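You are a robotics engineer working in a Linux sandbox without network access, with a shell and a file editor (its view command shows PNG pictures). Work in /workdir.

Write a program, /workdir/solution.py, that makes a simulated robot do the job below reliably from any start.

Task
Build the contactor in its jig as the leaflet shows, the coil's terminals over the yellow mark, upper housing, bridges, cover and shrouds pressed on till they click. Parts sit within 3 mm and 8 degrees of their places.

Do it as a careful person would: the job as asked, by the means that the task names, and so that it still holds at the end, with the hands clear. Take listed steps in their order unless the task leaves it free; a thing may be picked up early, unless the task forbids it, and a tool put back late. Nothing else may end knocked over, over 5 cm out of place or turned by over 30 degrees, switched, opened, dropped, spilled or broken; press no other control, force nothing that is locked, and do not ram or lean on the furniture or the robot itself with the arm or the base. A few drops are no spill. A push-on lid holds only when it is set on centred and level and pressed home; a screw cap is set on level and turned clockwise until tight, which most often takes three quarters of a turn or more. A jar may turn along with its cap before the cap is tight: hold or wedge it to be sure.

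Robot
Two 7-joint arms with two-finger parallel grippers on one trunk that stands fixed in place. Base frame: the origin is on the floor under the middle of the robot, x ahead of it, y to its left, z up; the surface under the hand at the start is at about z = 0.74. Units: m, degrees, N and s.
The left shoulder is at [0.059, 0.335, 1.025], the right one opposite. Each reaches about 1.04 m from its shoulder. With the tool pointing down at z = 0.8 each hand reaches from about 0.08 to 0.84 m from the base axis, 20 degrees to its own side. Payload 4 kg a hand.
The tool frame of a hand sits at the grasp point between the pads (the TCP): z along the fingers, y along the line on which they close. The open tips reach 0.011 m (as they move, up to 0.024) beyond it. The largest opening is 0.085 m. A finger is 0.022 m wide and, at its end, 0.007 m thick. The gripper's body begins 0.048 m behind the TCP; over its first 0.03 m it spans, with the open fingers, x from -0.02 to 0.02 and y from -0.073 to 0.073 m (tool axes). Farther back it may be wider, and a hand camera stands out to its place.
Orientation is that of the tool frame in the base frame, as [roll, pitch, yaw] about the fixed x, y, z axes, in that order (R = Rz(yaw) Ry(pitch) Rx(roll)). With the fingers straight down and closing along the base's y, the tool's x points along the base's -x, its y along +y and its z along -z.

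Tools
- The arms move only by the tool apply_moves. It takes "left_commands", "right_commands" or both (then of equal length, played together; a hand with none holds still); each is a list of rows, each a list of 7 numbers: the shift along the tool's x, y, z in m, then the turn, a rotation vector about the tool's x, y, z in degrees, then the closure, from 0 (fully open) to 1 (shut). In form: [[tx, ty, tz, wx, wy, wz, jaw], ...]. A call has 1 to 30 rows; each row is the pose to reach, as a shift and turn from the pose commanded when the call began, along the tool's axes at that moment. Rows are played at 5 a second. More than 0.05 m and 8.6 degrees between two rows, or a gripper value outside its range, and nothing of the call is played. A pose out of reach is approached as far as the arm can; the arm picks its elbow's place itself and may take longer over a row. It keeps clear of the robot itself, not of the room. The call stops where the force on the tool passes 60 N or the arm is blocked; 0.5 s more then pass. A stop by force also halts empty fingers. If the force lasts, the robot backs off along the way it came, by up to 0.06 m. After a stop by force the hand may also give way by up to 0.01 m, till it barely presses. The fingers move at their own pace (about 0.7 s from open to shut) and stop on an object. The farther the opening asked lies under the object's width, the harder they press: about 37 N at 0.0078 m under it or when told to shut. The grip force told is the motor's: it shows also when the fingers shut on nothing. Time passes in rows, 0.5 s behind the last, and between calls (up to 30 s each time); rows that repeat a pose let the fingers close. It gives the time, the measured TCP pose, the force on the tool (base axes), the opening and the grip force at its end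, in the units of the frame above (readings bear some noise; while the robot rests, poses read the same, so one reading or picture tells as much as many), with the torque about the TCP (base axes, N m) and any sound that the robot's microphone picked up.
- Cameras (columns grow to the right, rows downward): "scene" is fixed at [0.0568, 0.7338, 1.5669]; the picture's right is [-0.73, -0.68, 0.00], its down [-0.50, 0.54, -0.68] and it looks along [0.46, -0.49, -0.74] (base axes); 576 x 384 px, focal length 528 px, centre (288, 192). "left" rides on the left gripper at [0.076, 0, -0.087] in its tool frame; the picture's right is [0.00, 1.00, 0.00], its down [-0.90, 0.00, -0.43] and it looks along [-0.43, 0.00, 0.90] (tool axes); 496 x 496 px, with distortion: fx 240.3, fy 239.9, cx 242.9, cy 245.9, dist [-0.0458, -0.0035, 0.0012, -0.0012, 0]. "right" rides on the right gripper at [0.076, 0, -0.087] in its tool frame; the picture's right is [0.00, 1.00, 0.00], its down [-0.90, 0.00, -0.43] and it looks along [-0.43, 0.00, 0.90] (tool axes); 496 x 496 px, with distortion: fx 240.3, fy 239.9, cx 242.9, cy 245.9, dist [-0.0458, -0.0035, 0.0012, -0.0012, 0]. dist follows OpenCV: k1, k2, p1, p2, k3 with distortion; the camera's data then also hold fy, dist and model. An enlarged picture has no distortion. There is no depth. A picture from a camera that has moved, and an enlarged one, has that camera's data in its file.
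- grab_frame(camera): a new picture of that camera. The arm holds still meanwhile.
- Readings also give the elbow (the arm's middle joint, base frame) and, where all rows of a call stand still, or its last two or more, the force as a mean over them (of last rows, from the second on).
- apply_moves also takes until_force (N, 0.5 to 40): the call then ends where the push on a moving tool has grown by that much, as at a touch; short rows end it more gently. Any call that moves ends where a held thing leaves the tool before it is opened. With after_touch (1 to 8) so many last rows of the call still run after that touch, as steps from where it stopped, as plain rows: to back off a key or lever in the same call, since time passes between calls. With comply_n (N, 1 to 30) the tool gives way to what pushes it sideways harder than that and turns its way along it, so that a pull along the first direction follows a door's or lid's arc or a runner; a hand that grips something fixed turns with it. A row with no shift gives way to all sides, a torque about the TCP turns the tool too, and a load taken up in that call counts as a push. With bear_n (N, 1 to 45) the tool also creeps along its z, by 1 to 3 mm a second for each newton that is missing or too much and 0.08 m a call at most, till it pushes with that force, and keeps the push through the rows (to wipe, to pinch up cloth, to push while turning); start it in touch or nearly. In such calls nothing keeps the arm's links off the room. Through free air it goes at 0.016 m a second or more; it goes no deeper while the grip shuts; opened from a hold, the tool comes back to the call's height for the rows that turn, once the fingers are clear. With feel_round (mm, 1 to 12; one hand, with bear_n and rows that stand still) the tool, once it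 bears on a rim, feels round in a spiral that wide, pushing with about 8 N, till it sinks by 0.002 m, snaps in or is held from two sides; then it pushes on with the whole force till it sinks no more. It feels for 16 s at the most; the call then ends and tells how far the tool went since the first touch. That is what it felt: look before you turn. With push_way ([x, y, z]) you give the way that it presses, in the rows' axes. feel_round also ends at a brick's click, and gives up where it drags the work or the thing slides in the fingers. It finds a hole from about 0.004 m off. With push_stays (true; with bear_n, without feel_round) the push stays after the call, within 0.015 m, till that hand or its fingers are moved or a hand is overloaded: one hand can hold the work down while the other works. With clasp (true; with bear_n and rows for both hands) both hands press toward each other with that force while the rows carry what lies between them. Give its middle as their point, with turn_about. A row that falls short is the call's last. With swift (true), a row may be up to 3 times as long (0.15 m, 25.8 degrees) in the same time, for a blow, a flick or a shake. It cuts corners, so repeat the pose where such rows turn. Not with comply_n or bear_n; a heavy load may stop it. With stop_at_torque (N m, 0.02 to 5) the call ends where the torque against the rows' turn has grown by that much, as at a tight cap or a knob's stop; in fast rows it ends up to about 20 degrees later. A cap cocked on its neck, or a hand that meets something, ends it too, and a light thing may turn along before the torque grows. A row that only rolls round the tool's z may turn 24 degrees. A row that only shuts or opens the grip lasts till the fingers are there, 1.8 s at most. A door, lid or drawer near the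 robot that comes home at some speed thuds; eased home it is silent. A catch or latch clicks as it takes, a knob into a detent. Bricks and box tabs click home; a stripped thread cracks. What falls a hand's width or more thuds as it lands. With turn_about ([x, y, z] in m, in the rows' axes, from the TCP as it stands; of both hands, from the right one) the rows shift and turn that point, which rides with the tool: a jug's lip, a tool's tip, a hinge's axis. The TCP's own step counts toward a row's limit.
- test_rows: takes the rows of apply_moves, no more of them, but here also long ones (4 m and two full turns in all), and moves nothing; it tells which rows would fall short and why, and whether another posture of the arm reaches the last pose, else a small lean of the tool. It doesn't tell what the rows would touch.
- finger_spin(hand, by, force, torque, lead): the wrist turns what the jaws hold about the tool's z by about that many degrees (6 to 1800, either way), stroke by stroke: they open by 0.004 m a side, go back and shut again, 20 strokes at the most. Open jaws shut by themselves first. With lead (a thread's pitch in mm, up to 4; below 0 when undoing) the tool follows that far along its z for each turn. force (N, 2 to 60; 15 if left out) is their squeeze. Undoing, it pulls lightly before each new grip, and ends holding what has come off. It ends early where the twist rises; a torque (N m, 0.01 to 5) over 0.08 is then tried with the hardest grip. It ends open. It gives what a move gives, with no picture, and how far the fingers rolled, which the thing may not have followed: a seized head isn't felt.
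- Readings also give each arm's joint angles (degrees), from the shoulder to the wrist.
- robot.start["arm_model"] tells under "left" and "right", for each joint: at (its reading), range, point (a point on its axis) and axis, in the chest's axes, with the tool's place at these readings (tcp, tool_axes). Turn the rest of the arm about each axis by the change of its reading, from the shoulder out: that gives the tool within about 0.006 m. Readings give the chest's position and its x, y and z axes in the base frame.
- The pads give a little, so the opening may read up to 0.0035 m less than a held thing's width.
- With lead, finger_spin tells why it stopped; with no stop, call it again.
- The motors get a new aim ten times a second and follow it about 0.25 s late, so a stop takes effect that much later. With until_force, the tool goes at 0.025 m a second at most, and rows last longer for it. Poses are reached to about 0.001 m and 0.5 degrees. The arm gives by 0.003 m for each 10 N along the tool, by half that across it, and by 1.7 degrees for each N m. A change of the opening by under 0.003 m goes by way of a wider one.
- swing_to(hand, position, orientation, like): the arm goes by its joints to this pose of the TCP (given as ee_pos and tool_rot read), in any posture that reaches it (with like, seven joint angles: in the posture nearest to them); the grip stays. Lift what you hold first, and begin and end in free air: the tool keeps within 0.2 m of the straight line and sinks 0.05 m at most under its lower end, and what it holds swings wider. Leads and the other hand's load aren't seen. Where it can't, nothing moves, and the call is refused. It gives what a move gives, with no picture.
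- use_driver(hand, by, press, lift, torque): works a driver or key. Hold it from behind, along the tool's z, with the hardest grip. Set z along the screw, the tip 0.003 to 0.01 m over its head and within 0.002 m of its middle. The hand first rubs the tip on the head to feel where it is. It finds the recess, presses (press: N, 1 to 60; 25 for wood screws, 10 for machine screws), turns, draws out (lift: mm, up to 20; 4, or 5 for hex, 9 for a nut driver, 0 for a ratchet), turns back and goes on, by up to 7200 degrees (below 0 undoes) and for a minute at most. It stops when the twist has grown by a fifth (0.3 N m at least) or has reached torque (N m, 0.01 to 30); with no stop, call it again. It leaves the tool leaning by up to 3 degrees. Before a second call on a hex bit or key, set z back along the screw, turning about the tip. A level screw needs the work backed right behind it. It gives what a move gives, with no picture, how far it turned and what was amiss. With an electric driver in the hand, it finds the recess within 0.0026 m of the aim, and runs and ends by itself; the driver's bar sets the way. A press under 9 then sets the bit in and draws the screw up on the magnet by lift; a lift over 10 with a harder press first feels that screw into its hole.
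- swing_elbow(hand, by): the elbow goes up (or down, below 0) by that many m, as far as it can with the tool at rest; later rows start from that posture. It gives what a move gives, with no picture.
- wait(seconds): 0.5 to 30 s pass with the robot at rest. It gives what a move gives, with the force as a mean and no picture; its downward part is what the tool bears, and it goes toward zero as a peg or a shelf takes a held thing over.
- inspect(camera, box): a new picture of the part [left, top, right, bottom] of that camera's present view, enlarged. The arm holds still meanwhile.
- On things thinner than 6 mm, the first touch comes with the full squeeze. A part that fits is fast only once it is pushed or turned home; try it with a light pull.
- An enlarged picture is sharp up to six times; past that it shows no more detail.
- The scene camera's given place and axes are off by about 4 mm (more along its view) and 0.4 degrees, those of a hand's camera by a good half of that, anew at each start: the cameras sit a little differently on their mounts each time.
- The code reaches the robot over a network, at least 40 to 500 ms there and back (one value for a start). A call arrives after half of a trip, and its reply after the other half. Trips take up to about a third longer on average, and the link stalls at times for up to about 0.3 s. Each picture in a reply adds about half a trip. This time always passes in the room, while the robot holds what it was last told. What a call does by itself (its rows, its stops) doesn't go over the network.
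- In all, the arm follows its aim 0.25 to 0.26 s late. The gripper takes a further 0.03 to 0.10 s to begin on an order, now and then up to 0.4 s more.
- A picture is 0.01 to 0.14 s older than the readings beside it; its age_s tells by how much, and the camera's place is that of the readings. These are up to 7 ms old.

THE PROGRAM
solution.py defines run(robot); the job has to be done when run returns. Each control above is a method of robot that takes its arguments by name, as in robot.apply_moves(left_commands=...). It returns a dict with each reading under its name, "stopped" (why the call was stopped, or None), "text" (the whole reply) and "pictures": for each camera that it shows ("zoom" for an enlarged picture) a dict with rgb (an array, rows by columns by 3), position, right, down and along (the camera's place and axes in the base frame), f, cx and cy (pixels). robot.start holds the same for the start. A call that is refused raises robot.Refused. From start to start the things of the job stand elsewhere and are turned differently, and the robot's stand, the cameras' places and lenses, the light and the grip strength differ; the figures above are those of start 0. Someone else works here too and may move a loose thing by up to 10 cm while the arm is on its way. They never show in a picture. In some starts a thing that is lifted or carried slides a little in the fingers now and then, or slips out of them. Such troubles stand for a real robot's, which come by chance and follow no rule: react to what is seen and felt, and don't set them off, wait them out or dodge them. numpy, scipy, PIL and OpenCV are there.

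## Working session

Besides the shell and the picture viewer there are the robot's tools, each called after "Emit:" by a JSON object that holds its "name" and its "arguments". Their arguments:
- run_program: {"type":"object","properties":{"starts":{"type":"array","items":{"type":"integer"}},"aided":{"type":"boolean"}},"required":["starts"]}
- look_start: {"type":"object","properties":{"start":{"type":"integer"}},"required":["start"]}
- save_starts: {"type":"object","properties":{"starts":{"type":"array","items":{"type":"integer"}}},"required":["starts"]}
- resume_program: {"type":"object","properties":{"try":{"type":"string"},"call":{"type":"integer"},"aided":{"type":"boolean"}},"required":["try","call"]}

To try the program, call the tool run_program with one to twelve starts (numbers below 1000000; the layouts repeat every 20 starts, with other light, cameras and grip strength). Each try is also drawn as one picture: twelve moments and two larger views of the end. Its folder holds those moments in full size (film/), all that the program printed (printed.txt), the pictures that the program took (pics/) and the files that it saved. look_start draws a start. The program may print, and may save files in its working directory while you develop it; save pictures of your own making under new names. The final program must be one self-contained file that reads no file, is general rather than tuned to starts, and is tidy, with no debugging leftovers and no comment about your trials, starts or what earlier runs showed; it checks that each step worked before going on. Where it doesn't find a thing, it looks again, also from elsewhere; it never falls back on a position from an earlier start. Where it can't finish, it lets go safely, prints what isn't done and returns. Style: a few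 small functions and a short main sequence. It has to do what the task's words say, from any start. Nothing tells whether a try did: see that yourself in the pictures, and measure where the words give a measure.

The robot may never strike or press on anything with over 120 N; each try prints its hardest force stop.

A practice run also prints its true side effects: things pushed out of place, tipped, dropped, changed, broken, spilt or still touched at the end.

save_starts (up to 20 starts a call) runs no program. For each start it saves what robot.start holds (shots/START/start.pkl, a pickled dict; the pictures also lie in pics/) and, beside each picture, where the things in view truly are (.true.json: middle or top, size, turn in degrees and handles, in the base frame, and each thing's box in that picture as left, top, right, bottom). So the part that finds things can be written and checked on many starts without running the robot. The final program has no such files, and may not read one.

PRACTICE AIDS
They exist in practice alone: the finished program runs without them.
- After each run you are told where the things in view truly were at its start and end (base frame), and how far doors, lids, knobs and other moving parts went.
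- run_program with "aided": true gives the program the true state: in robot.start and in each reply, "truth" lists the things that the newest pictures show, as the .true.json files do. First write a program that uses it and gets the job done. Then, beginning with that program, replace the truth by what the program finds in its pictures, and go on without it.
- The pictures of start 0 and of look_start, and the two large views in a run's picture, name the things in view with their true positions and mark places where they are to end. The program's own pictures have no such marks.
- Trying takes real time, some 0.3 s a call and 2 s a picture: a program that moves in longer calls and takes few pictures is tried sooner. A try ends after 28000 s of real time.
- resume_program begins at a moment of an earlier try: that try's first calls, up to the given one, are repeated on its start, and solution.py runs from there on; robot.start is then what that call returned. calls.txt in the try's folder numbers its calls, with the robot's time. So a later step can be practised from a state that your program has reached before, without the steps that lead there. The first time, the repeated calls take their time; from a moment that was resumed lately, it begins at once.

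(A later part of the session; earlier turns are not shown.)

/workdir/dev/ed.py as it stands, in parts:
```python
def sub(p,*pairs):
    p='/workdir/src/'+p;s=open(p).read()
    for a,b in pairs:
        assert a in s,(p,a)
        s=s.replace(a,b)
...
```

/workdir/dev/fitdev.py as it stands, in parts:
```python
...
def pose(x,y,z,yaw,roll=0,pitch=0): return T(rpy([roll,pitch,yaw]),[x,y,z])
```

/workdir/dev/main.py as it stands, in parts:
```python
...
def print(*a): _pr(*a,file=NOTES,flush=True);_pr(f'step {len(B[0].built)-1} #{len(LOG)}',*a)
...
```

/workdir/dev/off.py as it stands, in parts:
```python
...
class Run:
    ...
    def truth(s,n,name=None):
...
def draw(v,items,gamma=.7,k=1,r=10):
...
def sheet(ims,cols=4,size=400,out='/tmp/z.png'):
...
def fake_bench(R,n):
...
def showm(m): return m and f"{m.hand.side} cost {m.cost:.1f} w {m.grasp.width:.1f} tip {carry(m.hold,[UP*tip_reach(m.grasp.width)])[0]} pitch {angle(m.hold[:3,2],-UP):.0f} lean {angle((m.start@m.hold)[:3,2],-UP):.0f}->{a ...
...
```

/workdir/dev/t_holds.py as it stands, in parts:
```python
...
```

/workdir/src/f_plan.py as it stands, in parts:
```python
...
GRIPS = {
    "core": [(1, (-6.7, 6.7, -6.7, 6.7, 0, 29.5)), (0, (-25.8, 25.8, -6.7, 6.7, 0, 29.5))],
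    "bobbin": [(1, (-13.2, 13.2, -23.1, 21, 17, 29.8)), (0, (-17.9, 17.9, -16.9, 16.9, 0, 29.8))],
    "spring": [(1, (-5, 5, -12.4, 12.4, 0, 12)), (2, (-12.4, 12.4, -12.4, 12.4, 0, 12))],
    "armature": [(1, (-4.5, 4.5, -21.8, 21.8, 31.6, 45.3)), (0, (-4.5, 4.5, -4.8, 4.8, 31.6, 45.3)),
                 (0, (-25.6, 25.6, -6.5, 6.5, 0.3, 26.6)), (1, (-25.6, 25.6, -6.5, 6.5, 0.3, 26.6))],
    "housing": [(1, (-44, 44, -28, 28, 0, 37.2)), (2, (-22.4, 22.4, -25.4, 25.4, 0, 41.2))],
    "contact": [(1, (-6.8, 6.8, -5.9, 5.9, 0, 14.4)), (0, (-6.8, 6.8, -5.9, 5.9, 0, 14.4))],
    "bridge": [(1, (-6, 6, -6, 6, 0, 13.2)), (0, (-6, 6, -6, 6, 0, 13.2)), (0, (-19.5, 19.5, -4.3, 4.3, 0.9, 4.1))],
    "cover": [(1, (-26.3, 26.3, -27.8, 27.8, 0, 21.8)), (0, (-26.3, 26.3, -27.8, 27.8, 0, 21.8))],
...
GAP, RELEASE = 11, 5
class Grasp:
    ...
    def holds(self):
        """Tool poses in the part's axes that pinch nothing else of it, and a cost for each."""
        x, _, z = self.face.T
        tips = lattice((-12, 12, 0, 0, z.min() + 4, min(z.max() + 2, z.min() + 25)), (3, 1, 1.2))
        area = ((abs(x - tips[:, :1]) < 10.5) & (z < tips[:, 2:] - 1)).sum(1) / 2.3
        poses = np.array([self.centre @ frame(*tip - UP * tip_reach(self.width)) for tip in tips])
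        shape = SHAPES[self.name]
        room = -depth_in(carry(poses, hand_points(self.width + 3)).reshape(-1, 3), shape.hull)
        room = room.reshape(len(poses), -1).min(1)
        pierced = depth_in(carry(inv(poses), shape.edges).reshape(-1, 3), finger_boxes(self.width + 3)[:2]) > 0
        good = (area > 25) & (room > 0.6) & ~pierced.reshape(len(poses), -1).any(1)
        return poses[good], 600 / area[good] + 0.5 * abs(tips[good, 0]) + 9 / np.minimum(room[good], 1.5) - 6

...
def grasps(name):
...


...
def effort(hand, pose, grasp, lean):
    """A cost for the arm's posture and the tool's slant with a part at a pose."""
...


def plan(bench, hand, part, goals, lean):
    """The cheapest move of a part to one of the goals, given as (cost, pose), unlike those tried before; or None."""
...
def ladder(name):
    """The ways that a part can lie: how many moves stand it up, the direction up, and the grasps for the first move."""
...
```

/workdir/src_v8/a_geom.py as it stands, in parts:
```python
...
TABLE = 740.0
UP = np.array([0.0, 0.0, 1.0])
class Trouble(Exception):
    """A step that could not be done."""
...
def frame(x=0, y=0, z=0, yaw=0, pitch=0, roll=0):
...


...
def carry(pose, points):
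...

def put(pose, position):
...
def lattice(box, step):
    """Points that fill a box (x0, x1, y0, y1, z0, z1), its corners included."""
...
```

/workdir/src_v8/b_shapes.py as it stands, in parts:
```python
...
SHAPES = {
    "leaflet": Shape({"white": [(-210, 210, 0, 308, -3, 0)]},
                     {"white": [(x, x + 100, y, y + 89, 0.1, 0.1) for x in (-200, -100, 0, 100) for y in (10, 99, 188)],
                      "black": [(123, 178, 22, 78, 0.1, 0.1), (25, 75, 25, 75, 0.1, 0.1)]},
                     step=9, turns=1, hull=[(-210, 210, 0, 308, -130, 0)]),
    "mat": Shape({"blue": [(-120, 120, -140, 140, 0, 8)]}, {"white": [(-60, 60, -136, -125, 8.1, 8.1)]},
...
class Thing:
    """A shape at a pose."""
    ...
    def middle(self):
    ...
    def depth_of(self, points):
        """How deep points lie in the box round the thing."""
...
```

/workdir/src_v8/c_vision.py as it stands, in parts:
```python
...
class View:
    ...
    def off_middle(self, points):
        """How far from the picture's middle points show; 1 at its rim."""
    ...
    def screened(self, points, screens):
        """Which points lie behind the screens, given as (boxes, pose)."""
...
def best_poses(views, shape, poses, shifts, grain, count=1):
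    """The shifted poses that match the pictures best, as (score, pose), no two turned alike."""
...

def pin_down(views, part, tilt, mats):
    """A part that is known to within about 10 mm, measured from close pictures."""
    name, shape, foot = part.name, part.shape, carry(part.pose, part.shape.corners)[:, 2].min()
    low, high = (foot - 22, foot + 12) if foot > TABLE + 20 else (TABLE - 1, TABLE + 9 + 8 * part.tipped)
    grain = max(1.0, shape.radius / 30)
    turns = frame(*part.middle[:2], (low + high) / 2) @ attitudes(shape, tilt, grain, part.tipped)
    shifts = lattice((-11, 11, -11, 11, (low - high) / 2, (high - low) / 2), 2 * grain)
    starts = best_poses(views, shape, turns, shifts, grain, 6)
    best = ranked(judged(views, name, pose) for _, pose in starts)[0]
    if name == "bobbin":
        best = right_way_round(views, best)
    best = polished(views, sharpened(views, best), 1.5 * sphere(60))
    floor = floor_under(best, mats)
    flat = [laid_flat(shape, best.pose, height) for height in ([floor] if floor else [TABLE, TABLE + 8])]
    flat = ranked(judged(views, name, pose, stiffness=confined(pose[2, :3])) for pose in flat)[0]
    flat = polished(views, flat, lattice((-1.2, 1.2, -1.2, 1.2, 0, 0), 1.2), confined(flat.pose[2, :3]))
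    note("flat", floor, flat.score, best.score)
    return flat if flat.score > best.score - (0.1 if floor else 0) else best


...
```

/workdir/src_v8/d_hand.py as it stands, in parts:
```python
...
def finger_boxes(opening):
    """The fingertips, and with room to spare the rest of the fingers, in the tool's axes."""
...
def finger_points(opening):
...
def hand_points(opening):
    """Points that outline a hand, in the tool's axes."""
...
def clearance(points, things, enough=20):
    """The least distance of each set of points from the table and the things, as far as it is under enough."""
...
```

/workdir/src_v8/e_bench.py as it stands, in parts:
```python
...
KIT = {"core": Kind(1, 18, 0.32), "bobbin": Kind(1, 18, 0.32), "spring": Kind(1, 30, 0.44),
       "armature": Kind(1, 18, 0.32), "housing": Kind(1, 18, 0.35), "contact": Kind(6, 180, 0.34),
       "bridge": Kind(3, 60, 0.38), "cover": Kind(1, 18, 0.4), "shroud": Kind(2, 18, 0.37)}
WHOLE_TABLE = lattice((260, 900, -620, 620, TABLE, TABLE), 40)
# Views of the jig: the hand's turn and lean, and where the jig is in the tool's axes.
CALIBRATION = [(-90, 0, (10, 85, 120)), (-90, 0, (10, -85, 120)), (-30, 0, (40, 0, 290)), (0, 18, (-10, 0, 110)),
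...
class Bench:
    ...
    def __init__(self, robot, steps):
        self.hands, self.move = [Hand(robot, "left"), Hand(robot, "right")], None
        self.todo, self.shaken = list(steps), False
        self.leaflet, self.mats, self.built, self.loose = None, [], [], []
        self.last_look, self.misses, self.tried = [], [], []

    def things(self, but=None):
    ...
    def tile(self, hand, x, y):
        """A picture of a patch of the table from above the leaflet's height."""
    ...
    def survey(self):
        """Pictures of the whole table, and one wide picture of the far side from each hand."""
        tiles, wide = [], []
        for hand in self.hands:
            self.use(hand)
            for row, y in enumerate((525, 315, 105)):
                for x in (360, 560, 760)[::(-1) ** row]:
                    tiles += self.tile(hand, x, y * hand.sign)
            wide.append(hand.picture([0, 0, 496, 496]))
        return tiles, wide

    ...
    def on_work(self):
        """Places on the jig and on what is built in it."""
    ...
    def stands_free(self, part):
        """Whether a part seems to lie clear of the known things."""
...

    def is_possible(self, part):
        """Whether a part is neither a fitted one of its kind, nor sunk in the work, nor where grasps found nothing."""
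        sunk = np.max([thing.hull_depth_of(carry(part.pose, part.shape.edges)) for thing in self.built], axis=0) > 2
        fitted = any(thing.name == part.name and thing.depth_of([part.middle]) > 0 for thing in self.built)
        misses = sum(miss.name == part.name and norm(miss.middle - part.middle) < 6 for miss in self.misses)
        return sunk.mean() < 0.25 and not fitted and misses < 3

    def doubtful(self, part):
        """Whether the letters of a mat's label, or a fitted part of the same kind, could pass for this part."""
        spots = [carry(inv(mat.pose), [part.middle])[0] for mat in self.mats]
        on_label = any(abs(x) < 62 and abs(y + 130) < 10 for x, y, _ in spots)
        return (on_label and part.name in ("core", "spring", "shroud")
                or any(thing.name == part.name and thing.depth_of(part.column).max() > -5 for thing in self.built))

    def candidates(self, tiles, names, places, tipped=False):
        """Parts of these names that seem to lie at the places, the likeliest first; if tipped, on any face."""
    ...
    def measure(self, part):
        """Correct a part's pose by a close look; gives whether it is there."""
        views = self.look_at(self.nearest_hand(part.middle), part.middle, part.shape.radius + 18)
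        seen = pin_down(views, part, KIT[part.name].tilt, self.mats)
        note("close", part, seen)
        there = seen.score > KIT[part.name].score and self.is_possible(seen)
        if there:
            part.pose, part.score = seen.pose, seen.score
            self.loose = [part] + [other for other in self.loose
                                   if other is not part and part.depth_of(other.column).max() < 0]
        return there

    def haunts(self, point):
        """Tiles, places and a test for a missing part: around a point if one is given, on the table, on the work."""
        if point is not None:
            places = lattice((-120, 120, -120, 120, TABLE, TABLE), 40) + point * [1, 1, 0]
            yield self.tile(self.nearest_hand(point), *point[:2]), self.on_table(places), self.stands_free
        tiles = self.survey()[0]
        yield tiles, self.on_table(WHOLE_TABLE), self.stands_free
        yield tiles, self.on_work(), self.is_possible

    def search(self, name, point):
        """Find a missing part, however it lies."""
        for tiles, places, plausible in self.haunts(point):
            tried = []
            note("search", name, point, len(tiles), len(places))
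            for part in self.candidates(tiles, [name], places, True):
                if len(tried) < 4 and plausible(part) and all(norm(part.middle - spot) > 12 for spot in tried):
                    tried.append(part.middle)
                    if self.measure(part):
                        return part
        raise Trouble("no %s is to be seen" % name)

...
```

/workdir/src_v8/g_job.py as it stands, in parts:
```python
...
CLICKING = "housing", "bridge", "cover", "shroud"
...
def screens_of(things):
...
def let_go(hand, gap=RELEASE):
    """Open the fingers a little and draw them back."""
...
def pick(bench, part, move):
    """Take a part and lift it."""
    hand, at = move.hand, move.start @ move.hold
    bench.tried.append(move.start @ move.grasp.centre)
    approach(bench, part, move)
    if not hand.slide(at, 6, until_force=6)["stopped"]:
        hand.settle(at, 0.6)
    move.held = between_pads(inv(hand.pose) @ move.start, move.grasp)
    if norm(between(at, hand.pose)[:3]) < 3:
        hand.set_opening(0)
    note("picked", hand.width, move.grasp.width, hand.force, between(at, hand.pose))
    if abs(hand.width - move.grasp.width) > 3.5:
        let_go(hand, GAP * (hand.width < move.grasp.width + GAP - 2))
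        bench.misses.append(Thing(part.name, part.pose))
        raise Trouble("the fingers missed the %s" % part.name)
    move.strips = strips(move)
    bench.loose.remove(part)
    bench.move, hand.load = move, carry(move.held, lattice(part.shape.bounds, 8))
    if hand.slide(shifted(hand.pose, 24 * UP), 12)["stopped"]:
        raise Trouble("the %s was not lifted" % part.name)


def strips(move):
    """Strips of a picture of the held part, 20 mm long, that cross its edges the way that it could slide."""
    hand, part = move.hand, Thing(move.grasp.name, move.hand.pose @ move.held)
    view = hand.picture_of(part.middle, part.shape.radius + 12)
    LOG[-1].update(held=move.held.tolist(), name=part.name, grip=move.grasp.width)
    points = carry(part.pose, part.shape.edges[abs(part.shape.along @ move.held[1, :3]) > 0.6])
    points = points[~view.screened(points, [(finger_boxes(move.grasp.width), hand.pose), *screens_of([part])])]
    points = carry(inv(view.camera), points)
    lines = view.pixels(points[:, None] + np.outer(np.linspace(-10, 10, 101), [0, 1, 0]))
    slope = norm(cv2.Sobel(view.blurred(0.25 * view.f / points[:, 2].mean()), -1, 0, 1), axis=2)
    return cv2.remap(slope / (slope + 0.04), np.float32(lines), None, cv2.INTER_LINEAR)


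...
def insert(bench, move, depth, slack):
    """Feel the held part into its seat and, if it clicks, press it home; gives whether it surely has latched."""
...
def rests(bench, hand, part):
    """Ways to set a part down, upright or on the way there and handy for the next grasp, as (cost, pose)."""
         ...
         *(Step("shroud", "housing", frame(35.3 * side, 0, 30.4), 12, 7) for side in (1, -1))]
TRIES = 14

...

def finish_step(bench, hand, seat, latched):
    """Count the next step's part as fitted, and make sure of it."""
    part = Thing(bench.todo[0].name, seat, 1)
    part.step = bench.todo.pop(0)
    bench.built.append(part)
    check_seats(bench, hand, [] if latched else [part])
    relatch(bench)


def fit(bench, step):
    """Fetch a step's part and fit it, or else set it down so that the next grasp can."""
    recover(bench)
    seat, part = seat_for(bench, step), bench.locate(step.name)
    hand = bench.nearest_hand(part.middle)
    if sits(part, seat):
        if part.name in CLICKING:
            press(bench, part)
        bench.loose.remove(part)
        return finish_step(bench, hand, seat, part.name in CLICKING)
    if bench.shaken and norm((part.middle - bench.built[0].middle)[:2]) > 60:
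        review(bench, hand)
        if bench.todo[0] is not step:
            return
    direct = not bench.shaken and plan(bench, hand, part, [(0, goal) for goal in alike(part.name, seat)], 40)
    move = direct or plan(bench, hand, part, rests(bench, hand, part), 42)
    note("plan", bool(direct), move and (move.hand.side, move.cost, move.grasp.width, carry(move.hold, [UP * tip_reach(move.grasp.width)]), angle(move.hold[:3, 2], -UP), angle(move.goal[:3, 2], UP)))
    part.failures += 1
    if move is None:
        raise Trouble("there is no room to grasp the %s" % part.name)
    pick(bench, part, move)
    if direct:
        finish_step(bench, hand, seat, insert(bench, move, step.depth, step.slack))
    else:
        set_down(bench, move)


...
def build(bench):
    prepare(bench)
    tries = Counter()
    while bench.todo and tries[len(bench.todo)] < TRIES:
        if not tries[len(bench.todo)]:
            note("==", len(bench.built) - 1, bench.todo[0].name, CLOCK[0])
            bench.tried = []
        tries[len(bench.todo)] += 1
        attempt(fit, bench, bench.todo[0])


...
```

```bash
cd /workdir; python - <<'E'
import sys;sys.path.insert(0,'dev')
from ed import *
sub('f_plan.py',('finger_boxes(self.width + 3)[:2]) > 0','finger_boxes(self.width + 3)) > 0'))
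sub('g_job.py',
('''        let_go(hand, GAP * (hand.width < move.grasp.width + GAP - 2))
        bench.misses.append(Thing(part.name, part.pose))
''','''        if hand.width < move.grasp.width:
            bench.misses.append(Thing(part.name, part.pose))
        let_go(hand, GAP * (hand.width < move.grasp.width + GAP - 2))
'''),
('''    move.strips = strips(move)
    bench.loose.remove(part)
    bench.move, hand.load = move, carry(move.held, lattice(part.shape.bounds, 8))
''','''    bench.loose.remove(part)
    bench.move, hand.load = move, carry(move.held, lattice(part.shape.bounds, 8))
    move.strips = strips(move)
'''),
('''    points = carry(part.pose, part.shape.edges[abs(part.shape.along @ move.held[1, :3]) > 0.6])
    points = points[~view.screened(points, [(finger_boxes(move.grasp.width), hand.pose), *screens_of([part])])]
    points = carry(inv(view.camera), points)
''','''    points = carry(part.pose, part.shape.edges)
    useful = abs(part.shape.along @ move.held[1, :3]) > 0.6
    useful &= ~view.screened(points, [(finger_boxes(move.grasp.width), hand.pose), *screens_of([part])])
    points = carry(inv(view.camera), points[useful] if useful.any() else points)
'''),
('''def finish_step(bench, hand, seat, latched):
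    """Count the next step's part as fitted, and make sure of it."""''','''def finish_step(bench, hand, seat, sure):
    """Count the next step's part as fitted and, unless a click or a close look has shown that, check it."""'''),
('[] if latched else [part]','[] if sure else [part]'),
('return finish_step(bench, hand, seat, part.name in CLICKING)','return finish_step(bench, hand, seat, True)'),
('while bench.todo and tries[len(bench.todo)] < TRIES:','while bench.todo and tries[len(bench.todo)] < TRIES and bench.vain_searches < SEARCHES:'),
('TRIES = 14','TRIES, SEARCHES = 14, 3'))
sub('c_vision.py',('''def pin_down(views, part, tilt, mats):
    """A part that is known to within about 10 mm, measured from close pictures."""''','''def pin_down(views, part, tilt, mats, twins):
    """A part that is known to within about 10 mm, measured from close pictures; it is none of its twins."""'''),
('''    starts = best_poses(views, shape, turns, shifts, grain, 6)
''','''    for twin in twins:
        shifts = shifts[norm(shifts + [*part.middle[:2], (low + high) / 2] - twin.middle * [1, 1, 0]
                             - twin.pose[2, 3] * UP, axis=1) > 9]
    starts = best_poses(views, shape, turns, shifts, grain, 6)
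'''))
sub('e_bench.py',('''pin_down(views, part, KIT[part.name].tilt, self.mats)''','''pin_down(views, part, KIT[part.name].tilt, self.mats, self.twins(part))'''),
('''    def is_possible(self, part):''','''    def twins(self, part):
        """The fitted parts of the same kind."""
        return [thing for thing in self.built if thing.name == part.name]

    def is_possible(self, part):'''),
('any(thing.name == part.name and thing.depth_of([part.middle]) > 0 for thing in self.built)','any(twin.depth_of([part.middle]) > 0 for twin in self.twins(part))'),
('any(thing.name == part.name and thing.depth_of(part.column).max() > -5 for thing in self.built)','any(twin.depth_of(part.column).max() > -5 for twin in self.twins(part))'),
('self.todo, self.shaken = list(steps), False','self.todo, self.shaken, self.vain_searches = list(steps), False, 0'),
('''        raise Trouble("no %s is to be seen" % name)''','''        self.vain_searches += 1
        raise Trouble("no %s is to be seen" % name)'''))
E
python dev/t_holds.py | cut -c1-230 | grep -A1 "^contact\|^bridge\|^armature\|^housing"; python dev/t_holds.py | grep -o ' of [0-9]*$' | tr '\n' ' '; python - <<'E'
import sys;sys.path.insert(0,'/workdir/dev')
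from off import *
print([(n,len(ladder(n)),len(SHAPES[n].ups)) for n in GRIPS])
R=Run('034_start206');B=fake_bench(R,232);B.misses=[]
print([t for t in R.truth(232,'contact')])
tiles=[R[n] for n in range(211,231)];tiles=[t for t in tiles if t.f>300]
C=[p for p in B.candidates(tiles,['contact'],B.on_work(),True) if B.is_possible(p)];print(C[:5])
for p in C[:1]:
    t0=time.time();s=pin_down([R[231],R[232]],p,180,B.mats,B.twins(p));print(p,s,B.is_possible(s),time.time()-t0)
sheet([draw(R[n],[s]) for n in (231,232,235,236)],4,400)
E
```

```text
armature {0: (4956, 0, []), 1: (1704, 0, []), 2: (9732, 0, []), 3: (9338, 0, [])}
    [(0, [0.0, 0.0, 1.0], 30), (1, [-1.0, 0.0, 0.0], 16), (1, [0.0, -0.9, 0.5], 20), (1, [0.0, 0.9, 0.5], 20), (1, [1.0, 0.0, 0.0], 16), (2, [-0.8, -0.4, -0.5], 26), (2, [-0.8, 0.4, -0.5], 26), (2, [-0.7, 0.0, -0.7], 25), (2, [-0.
housing {0: (11272, 0, []), 1: (11272, 0, [])}
    [(0, [0.0, 0.0, 1.0], 10), (1, [-1.0, 0.0, 0.0], 8), (1, [1.0, 0.0, 0.0], 8), (2, [0.0, -1.0, 0.0], 16), (2, [0.0, 0.0, -1.0], 8), (2, [0.0, 1.0, 0.0], 16)] of 6
contact {0: (11076, 0, []), 1: (2154, 0, [])}
    [(0, [0.0, 0.0, 1.0], 20), (1, [0.0, -1.0, 0.0], 7), (1, [0.0, 1.0, 0.0], 7), (1, [1.0, 0.0, 0.0], 7), (2, [0.0, 0.0, -1.0], 7), (3, [-0.6, 0.0, -0.8], 21)] of 6
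bridge {0: (9742, 0, []), 1: (1378, 0, []), 2: (2770, 0, [])}
    [(0, [0.0, 0.0, 1.0], 20), (1, [0.0, -1.0, 0.0], 5), (1, [0.0, 1.0, 0.0], 5), (2, [0.0, 0.0, -1.0], 14)] of 4
 of 6  of 6  of 13  of 19  of 6  of 6  of 4  of 6  of 10 [('core', 6, 6), ('bobbin', 6, 6), ('spring', 13, 13), ('armature', 19, 19), ('housing', 6, 6), ('contact', 6, 6), ('bridge', 4, 4), ('cover', 6, 6), ('shroud', 10, 10)]
[('contact', array([590., -98., 835.]), -90.0, 119), ('contact', array([574., -47., 834.]), 90.0, 0), ('contact', array([ 580., -479.,  747.]), 15.0, 0), ('contact', array([608., -48., 834.]), 90.0, 0), ('contact', array([ 574., -101.,  834.]), -90.0, 0), ('contact', array([ 608., -101.,  834.]), -90.0, 0)]
[<contact 0.63 (585.5 -97.9 837.2) yaw 94.3 tilt 92.3>, <contact 0.62 (587.9 -98.2 838.8) yaw 88.4 tilt 92.8>, <contact 0.62 (586.3 -101.0 844.2) yaw 90.5 tilt 88.7>, <contact 0.61 (591.3 -98.2 831.9) yaw 87.3 tilt 141.5>, <contact 0.61 (591.3 -98.2 831.9) yaw 87.3 tilt 141.5>]
<contact 0.63 (585.5 -97.9 837.2) yaw 94.3 tilt 92.3> <contact 0.59 (590.2 -98.3 834.9) yaw 89.6 tilt 122.0> True 8.074785709381104
```

View /tmp/z.png

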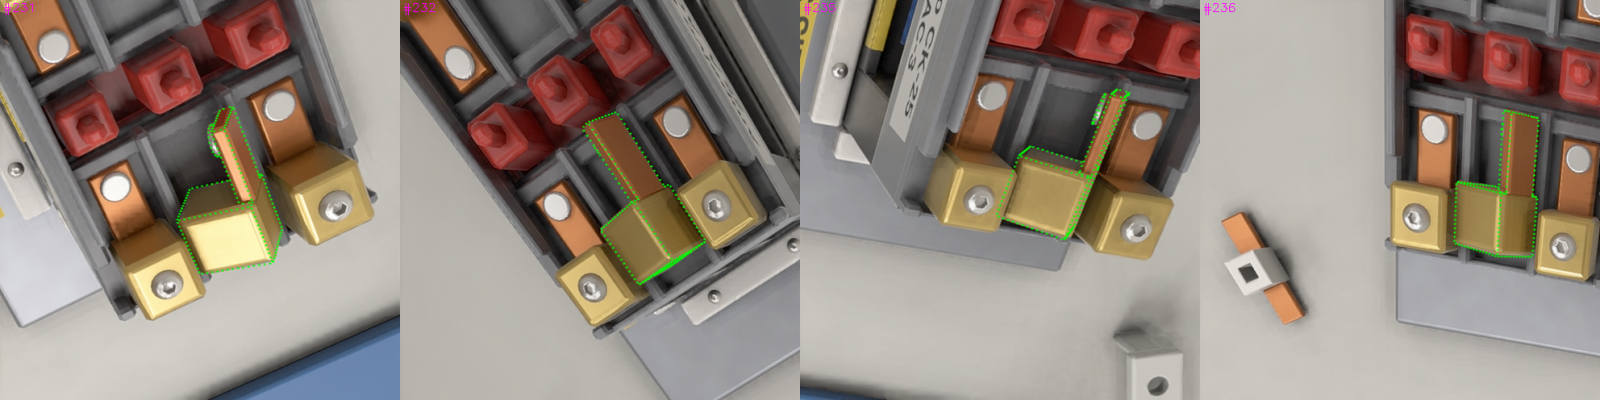

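```bash
cd /workdir; python - <<'E'
import sys;sys.path.insert(0,'/workdir/dev')
from off import *
R=Run('034_start206');B=fake_bench(R,232);B.misses=[];B.tried=[]
p=Thing('contact',frame(585.5,-97.9,830),1,True);p.pose=put(p.pose,p.pose[:3,3]+np.array([585.5,-97.9,837.2])-p.middle)
s=pin_down([R[231],R[232]],p,180,B.mats,B.twins(p));print(s);h=B.hands[1]
print(showm(plan(B,h,s,rests(B,h,s),42)))
R=Run('034_start1');n=126;B=fake_bench(R,n);B.misses=[];B.tried=[]
print(B.leaflet.pose[:3,3],B.leaflet,[t for k in range(106,126) for t in R.truth(k,'armature')][:1])
tiles=[R[k] for k in range(106,126)];tiles=[t for t in tiles if t.f>300]
places=carry(B.leaflet.pose,lattice((-200,200,5,5,0,0),40))*[1,1,0]+[0,0,TABLE]
t0=time.time();C=B.candidates(tiles,['armature'],places,True);print(C[:6],time.time()-t0)
near=sorted(tiles,key=lambda t:t.off_middle([[646,-17,773]]))[:3]
sheet([draw(t,C[:1]) for t in near],3,520)
h=B.hands[1]
if C: print(showm(plan(B,h,C[0],rests(B,h,C[0]),42)),B.stands_free(C[0]))
E
```

```text
<contact 0.59 (590.2 -98.3 834.9) yaw 89.6 tilt 122.1>
None
[669.2  -61.12 740.  ] <leaflet 0.43 (800.5 -44.2 842.0) yaw -82.7 tilt 60.5> [('armature', array([646., -17., 773.]), 82.0, 20)]
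[] 0.43932461738586426
```

View /tmp/z.png

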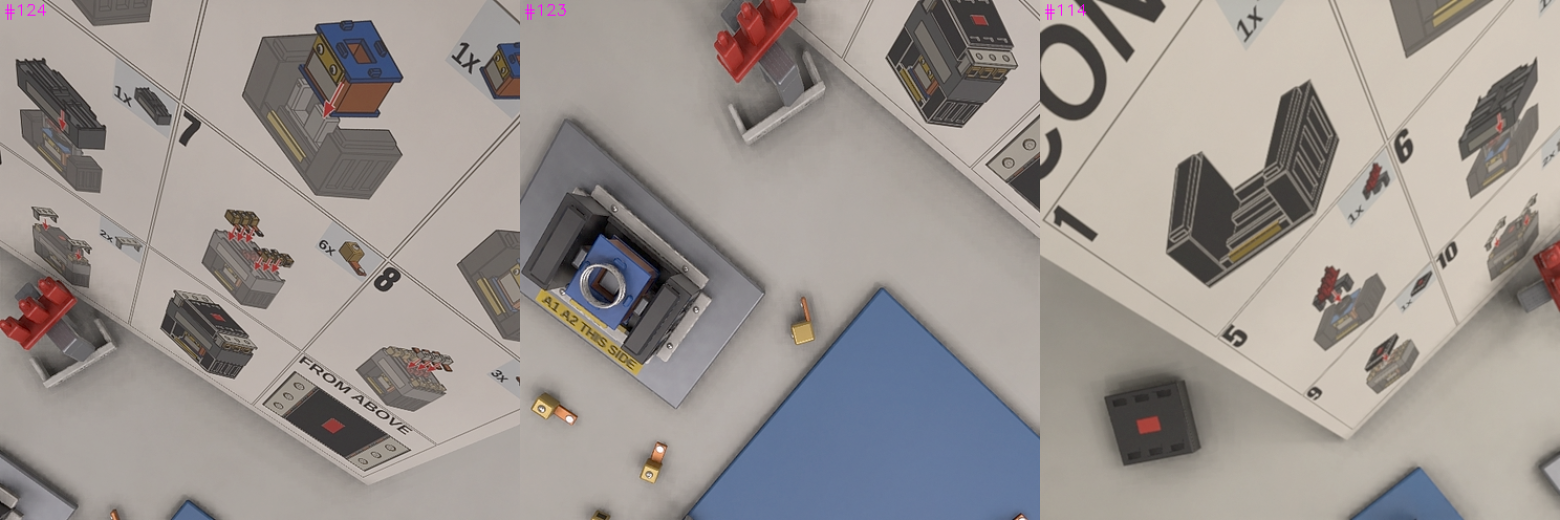

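```bash
cd /workdir; python - <<'E'
import sys;sys.path.insert(0,'dev')
from ed import *
sub('e_bench.py',('''                    tiles += self.tile(hand, x, y * hand.sign)''','''                    tiles += self.tile(hand, x + offset, (y + offset) * hand.sign)'''),
('''        tiles, wide = [], []
''','''        tiles, wide, offset = [], [], SURVEYS[self.vain_searches]
'''),
('''        yield tiles, self.on_work(), self.is_possible
''','''        yield tiles, self.on_work(), self.is_possible
        yield tiles, WHOLE_TABLE, self.is_possible
'''),
('''for a missing part: around a point if one is given, on the table, on the work."""''','''for a missing part: around a point, on the free table, on the work, anywhere."""'''),
('''# Views of the jig:''','''SURVEYS = 0, -90, 70  # how far the pictures of the table are moved after each search in vain
# Views of the jig:'''))
sub('g_job.py',('bench.vain_searches < SEARCHES','bench.vain_searches < len(SURVEYS)'),('TRIES, SEARCHES = 14, 3','TRIES = 14'))
sub('f_plan.py',('''(0, (-6.8, 6.8, -5.9, 5.9, 0, 14.4))],
''','''(0, (-6.8, 6.8, -5.9, 5.9, 0, 14.4)),
                (2, (8, 23.2, -4.3, 4.3, 0, 4.2))],
'''))
E
python - <<'E'
import sys;sys.path.insert(0,'/workdir/dev')
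from off import *
R=Run('034_start206');B=fake_bench(R,232);B.misses=[];B.tried=[]
p=Thing('contact',frame(585.5,-97.9,830),1,True);p.pose=put(p.pose,p.pose[:3,3]+np.array([585.5,-97.9,837.2])-p.middle)
s=pin_down([R[231],R[232]],p,180,B.mats,B.twins(p));print(s);h=B.hands[1]
t0=time.time();print(showm(plan(B,h,s,rests(B,h,s),42)),time.time()-t0)
print([(m,np.round(u,1).tolist(),len(g)) for m,u,g in ladder('contact')])
for k,g in enumerate(grasps('contact')):
    if effort(h,s.pose,g,56)<np.inf and len(g.holds[0]):
        pts=np.vstack([hand_points(g.width+GAP),finger_points(g.width)]);pts2=np.vstack([hand_points(g.width+5),finger_points(g.width)])
        print(k//96,k%48*7.5,round(effort(h,s.pose,g,56)),clearance(carry(s.pose@g.holds[0],pts),B.things(),4).max().round(1),clearance(carry(s.pose@g.holds[0],pts2),B.things(),4).max().round(1),end=' | ')
E
```

```text
<contact 0.59 (590.2 -98.3 834.9) yaw 89.6 tilt 122.1>
None 4.240771770477295
[(0, [0.0, 0.0, 1.0], 20), (1, [0.0, -1.0, 0.0], 7), (1, [0.0, 1.0, 0.0], 7), (1, [1.0, 0.0, 0.0], 7), (2, [0.0, 0.0, -1.0], 7), (3, [-0.6, 0.0, -0.8], 21)]
1 82.5 70 -3.6 -3.6 | 1 97.5 27 -3.1 -3.1 | 1 105.0 20 -3.1 -3.1 | 1 112.5 18 -3.1 -3.1 | 1 120.0 17 -3.1 -3.1 | 1 127.5 18 -3.1 -3.1 | 1 217.5 5 -3.0 -3.0 | 1 225.0 3 -3.0 -3.0 | 1 232.5 2 -3.1 -3.1 | 1 240.0 1 -3.1 -3.1 | 1 247.5 2 -3.1 -3.1 | 1 255.0 5 -3.1 -3.1 | 1 262.5 12 -3.1 -3.1 | 1 277.5 37 -3.6 -3.6 | 1 285.0 44 -5.1 -5.1 | 1 292.5 52 -3.0 -3.0 | 2 225.0 27 -1.1 0.1 | 2 232.5 26 -1.2 0.1 | 2 240.0 25 -1.5 -0.1 | 2 247.5 24 -2.3 -1.0 | 2 255.0 24 -3.1 -1.4 | 2 262.5 26 -1.4 -1.4 | 2 270.0 32 -1.5 -0.7 | 
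```

```bash
cd /workdir; ls; cat mk.sh; wc -l src/*; grep -n "GRIPS" -A22 src/f_plan.py | head -80
```

```text
all.txt
callof.py
dev
lst.py
mk.sh
notes.txt
pics
runs
runs_bad
shots
solution.py
src
src_v1
src_v2
src_v3
src_v4
src_v5
src_v6
src_v7
src_v8
start0
#!/bin/bash
# mk.sh [final]
cd /workdir
if [ "$1" = final ]; then cat src/[a-g]_*.py | grep -v '^ *note(\|^ *LOG\[' > solution.py; else cat src/[a-g]_*.py dev/main.py > solution.py; fi
python -c "import solution"
  128 src/a_geom.py
  181 src/b_shapes.py
  306 src/c_vision.py
  250 src/d_hand.py
  194 src/e_bench.py
  137 src/f_plan.py
  366 src/g_job.py
 1562 total
4:GRIPS = {
5-    "core": [(1, (-6.7, 6.7, -6.7, 6.7, 0, 29.5)), (0, (-25.8, 25.8, -6.7, 6.7, 0, 29.5))],
6-    "bobbin": [(1, (-13.2, 13.2, -23.1, 21, 17, 29.8)), (0, (-17.9, 17.9, -16.9, 16.9, 0, 29.8))],
7-    "spring": [(1, (-5, 5, -12.4, 12.4, 0, 12)), (2, (-12.4, 12.4, -12.4, 12.4, 0, 12))],
8-    "armature": [(1, (-4.5, 4.5, -21.8, 21.8, 31.6, 45.3)), (0, (-4.5, 4.5, -4.8, 4.8, 31.6, 45.3)),
9-                 (0, (-25.6, 25.6, -6.5, 6.5, 0.3, 26.6)), (1, (-25.6, 25.6, -6.5, 6.5, 0.3, 26.6))],
10-    "housing": [(1, (-44, 44, -28, 28, 0, 37.2)), (2, (-22.4, 22.4, -25.4, 25.4, 0, 41.2))],
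11-    "contact": [(1, (-6.8, 6.8, -5.9, 5.9, 0, 14.4)), (0, (-6.8, 6.8, -5.9, 5.9, 0, 14.4)),
12-                (2, (8, 23.2, -4.3, 4.3, 0, 4.2))],
13-    "bridge": [(1, (-6, 6, -6, 6, 0, 13.2)), (0, (-6, 6, -6, 6, 0, 13.2)), (0, (-19.5, 19.5, -4.3, 4.3, 0.9, 4.1))],
14-    "cover": [(1, (-26.3, 26.3, -27.8, 27.8, 0, 21.8)), (0, (-26.3, 26.3, -27.8, 27.8, 0, 21.8))],
15-    "shroud": [(1, (-8, 8, -27.9, 27.9, 13, 22.7)), (0, (-8, 8, -27.9, 27.9, 18.4, 22.7))],
16-}
17-GAP, RELEASE = 11, 5
18-
19-
20-class Grasp:
21-    """A way to turn the tool against a part, and the places on its faces where the fingers may then pinch it."""
22-
23-    def __init__(self, name, axis, box, sign, pitch):
24-        box, across = np.reshape(box, (3, 2)), sign * np.eye(3)[axis]
25-        along = twist([0, 0, 0, *across * pitch])[:3, :3] @ (-UP if axis < 2 else np.eye(3)[0])
26-        self.name, self.width = name, np.ptp(box[axis])
--
60:    return [Grasp(name, axis, box, sign, pitch) for axis, box in GRIPS[name]
61-            for sign in (1, -1) for pitch in np.arange(0, 360, 7.5)]
62-
63-
64-class Move:
65-    """A hand takes a part, seen as lying at the start, by a hold and sets it at a goal."""
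66-
67-    def __init__(self, hand, grasp, hold, start, goal, cost):
68-        self.hand, self.grasp, self.hold, self.start, self.goal, self.cost = hand, grasp, hold, start, goal, cost
69-
70-
71-def alike(name, pose):
72-    """The poses in which a part looks the same."""
73-    return [pose @ frame(yaw=yaw) for yaw in np.arange(0, 360, 360 / SHAPES[name].turns)]
74-
75-
76-def effort(hand, pose, grasp, lean):
77-    """A cost for the arm's posture and the tool's slant with a part at a pose."""
78-    at, slant = pose @ grasp.centre @ frame(z=-20), grasp.slant(pose, lean)
79-    return slant if slant == np.inf else slant + max(hand.strain(at), hand.strain(shifted(at, 55 * UP)))
80-
81-
82-def plan(bench, hand, part, goals, lean):
```

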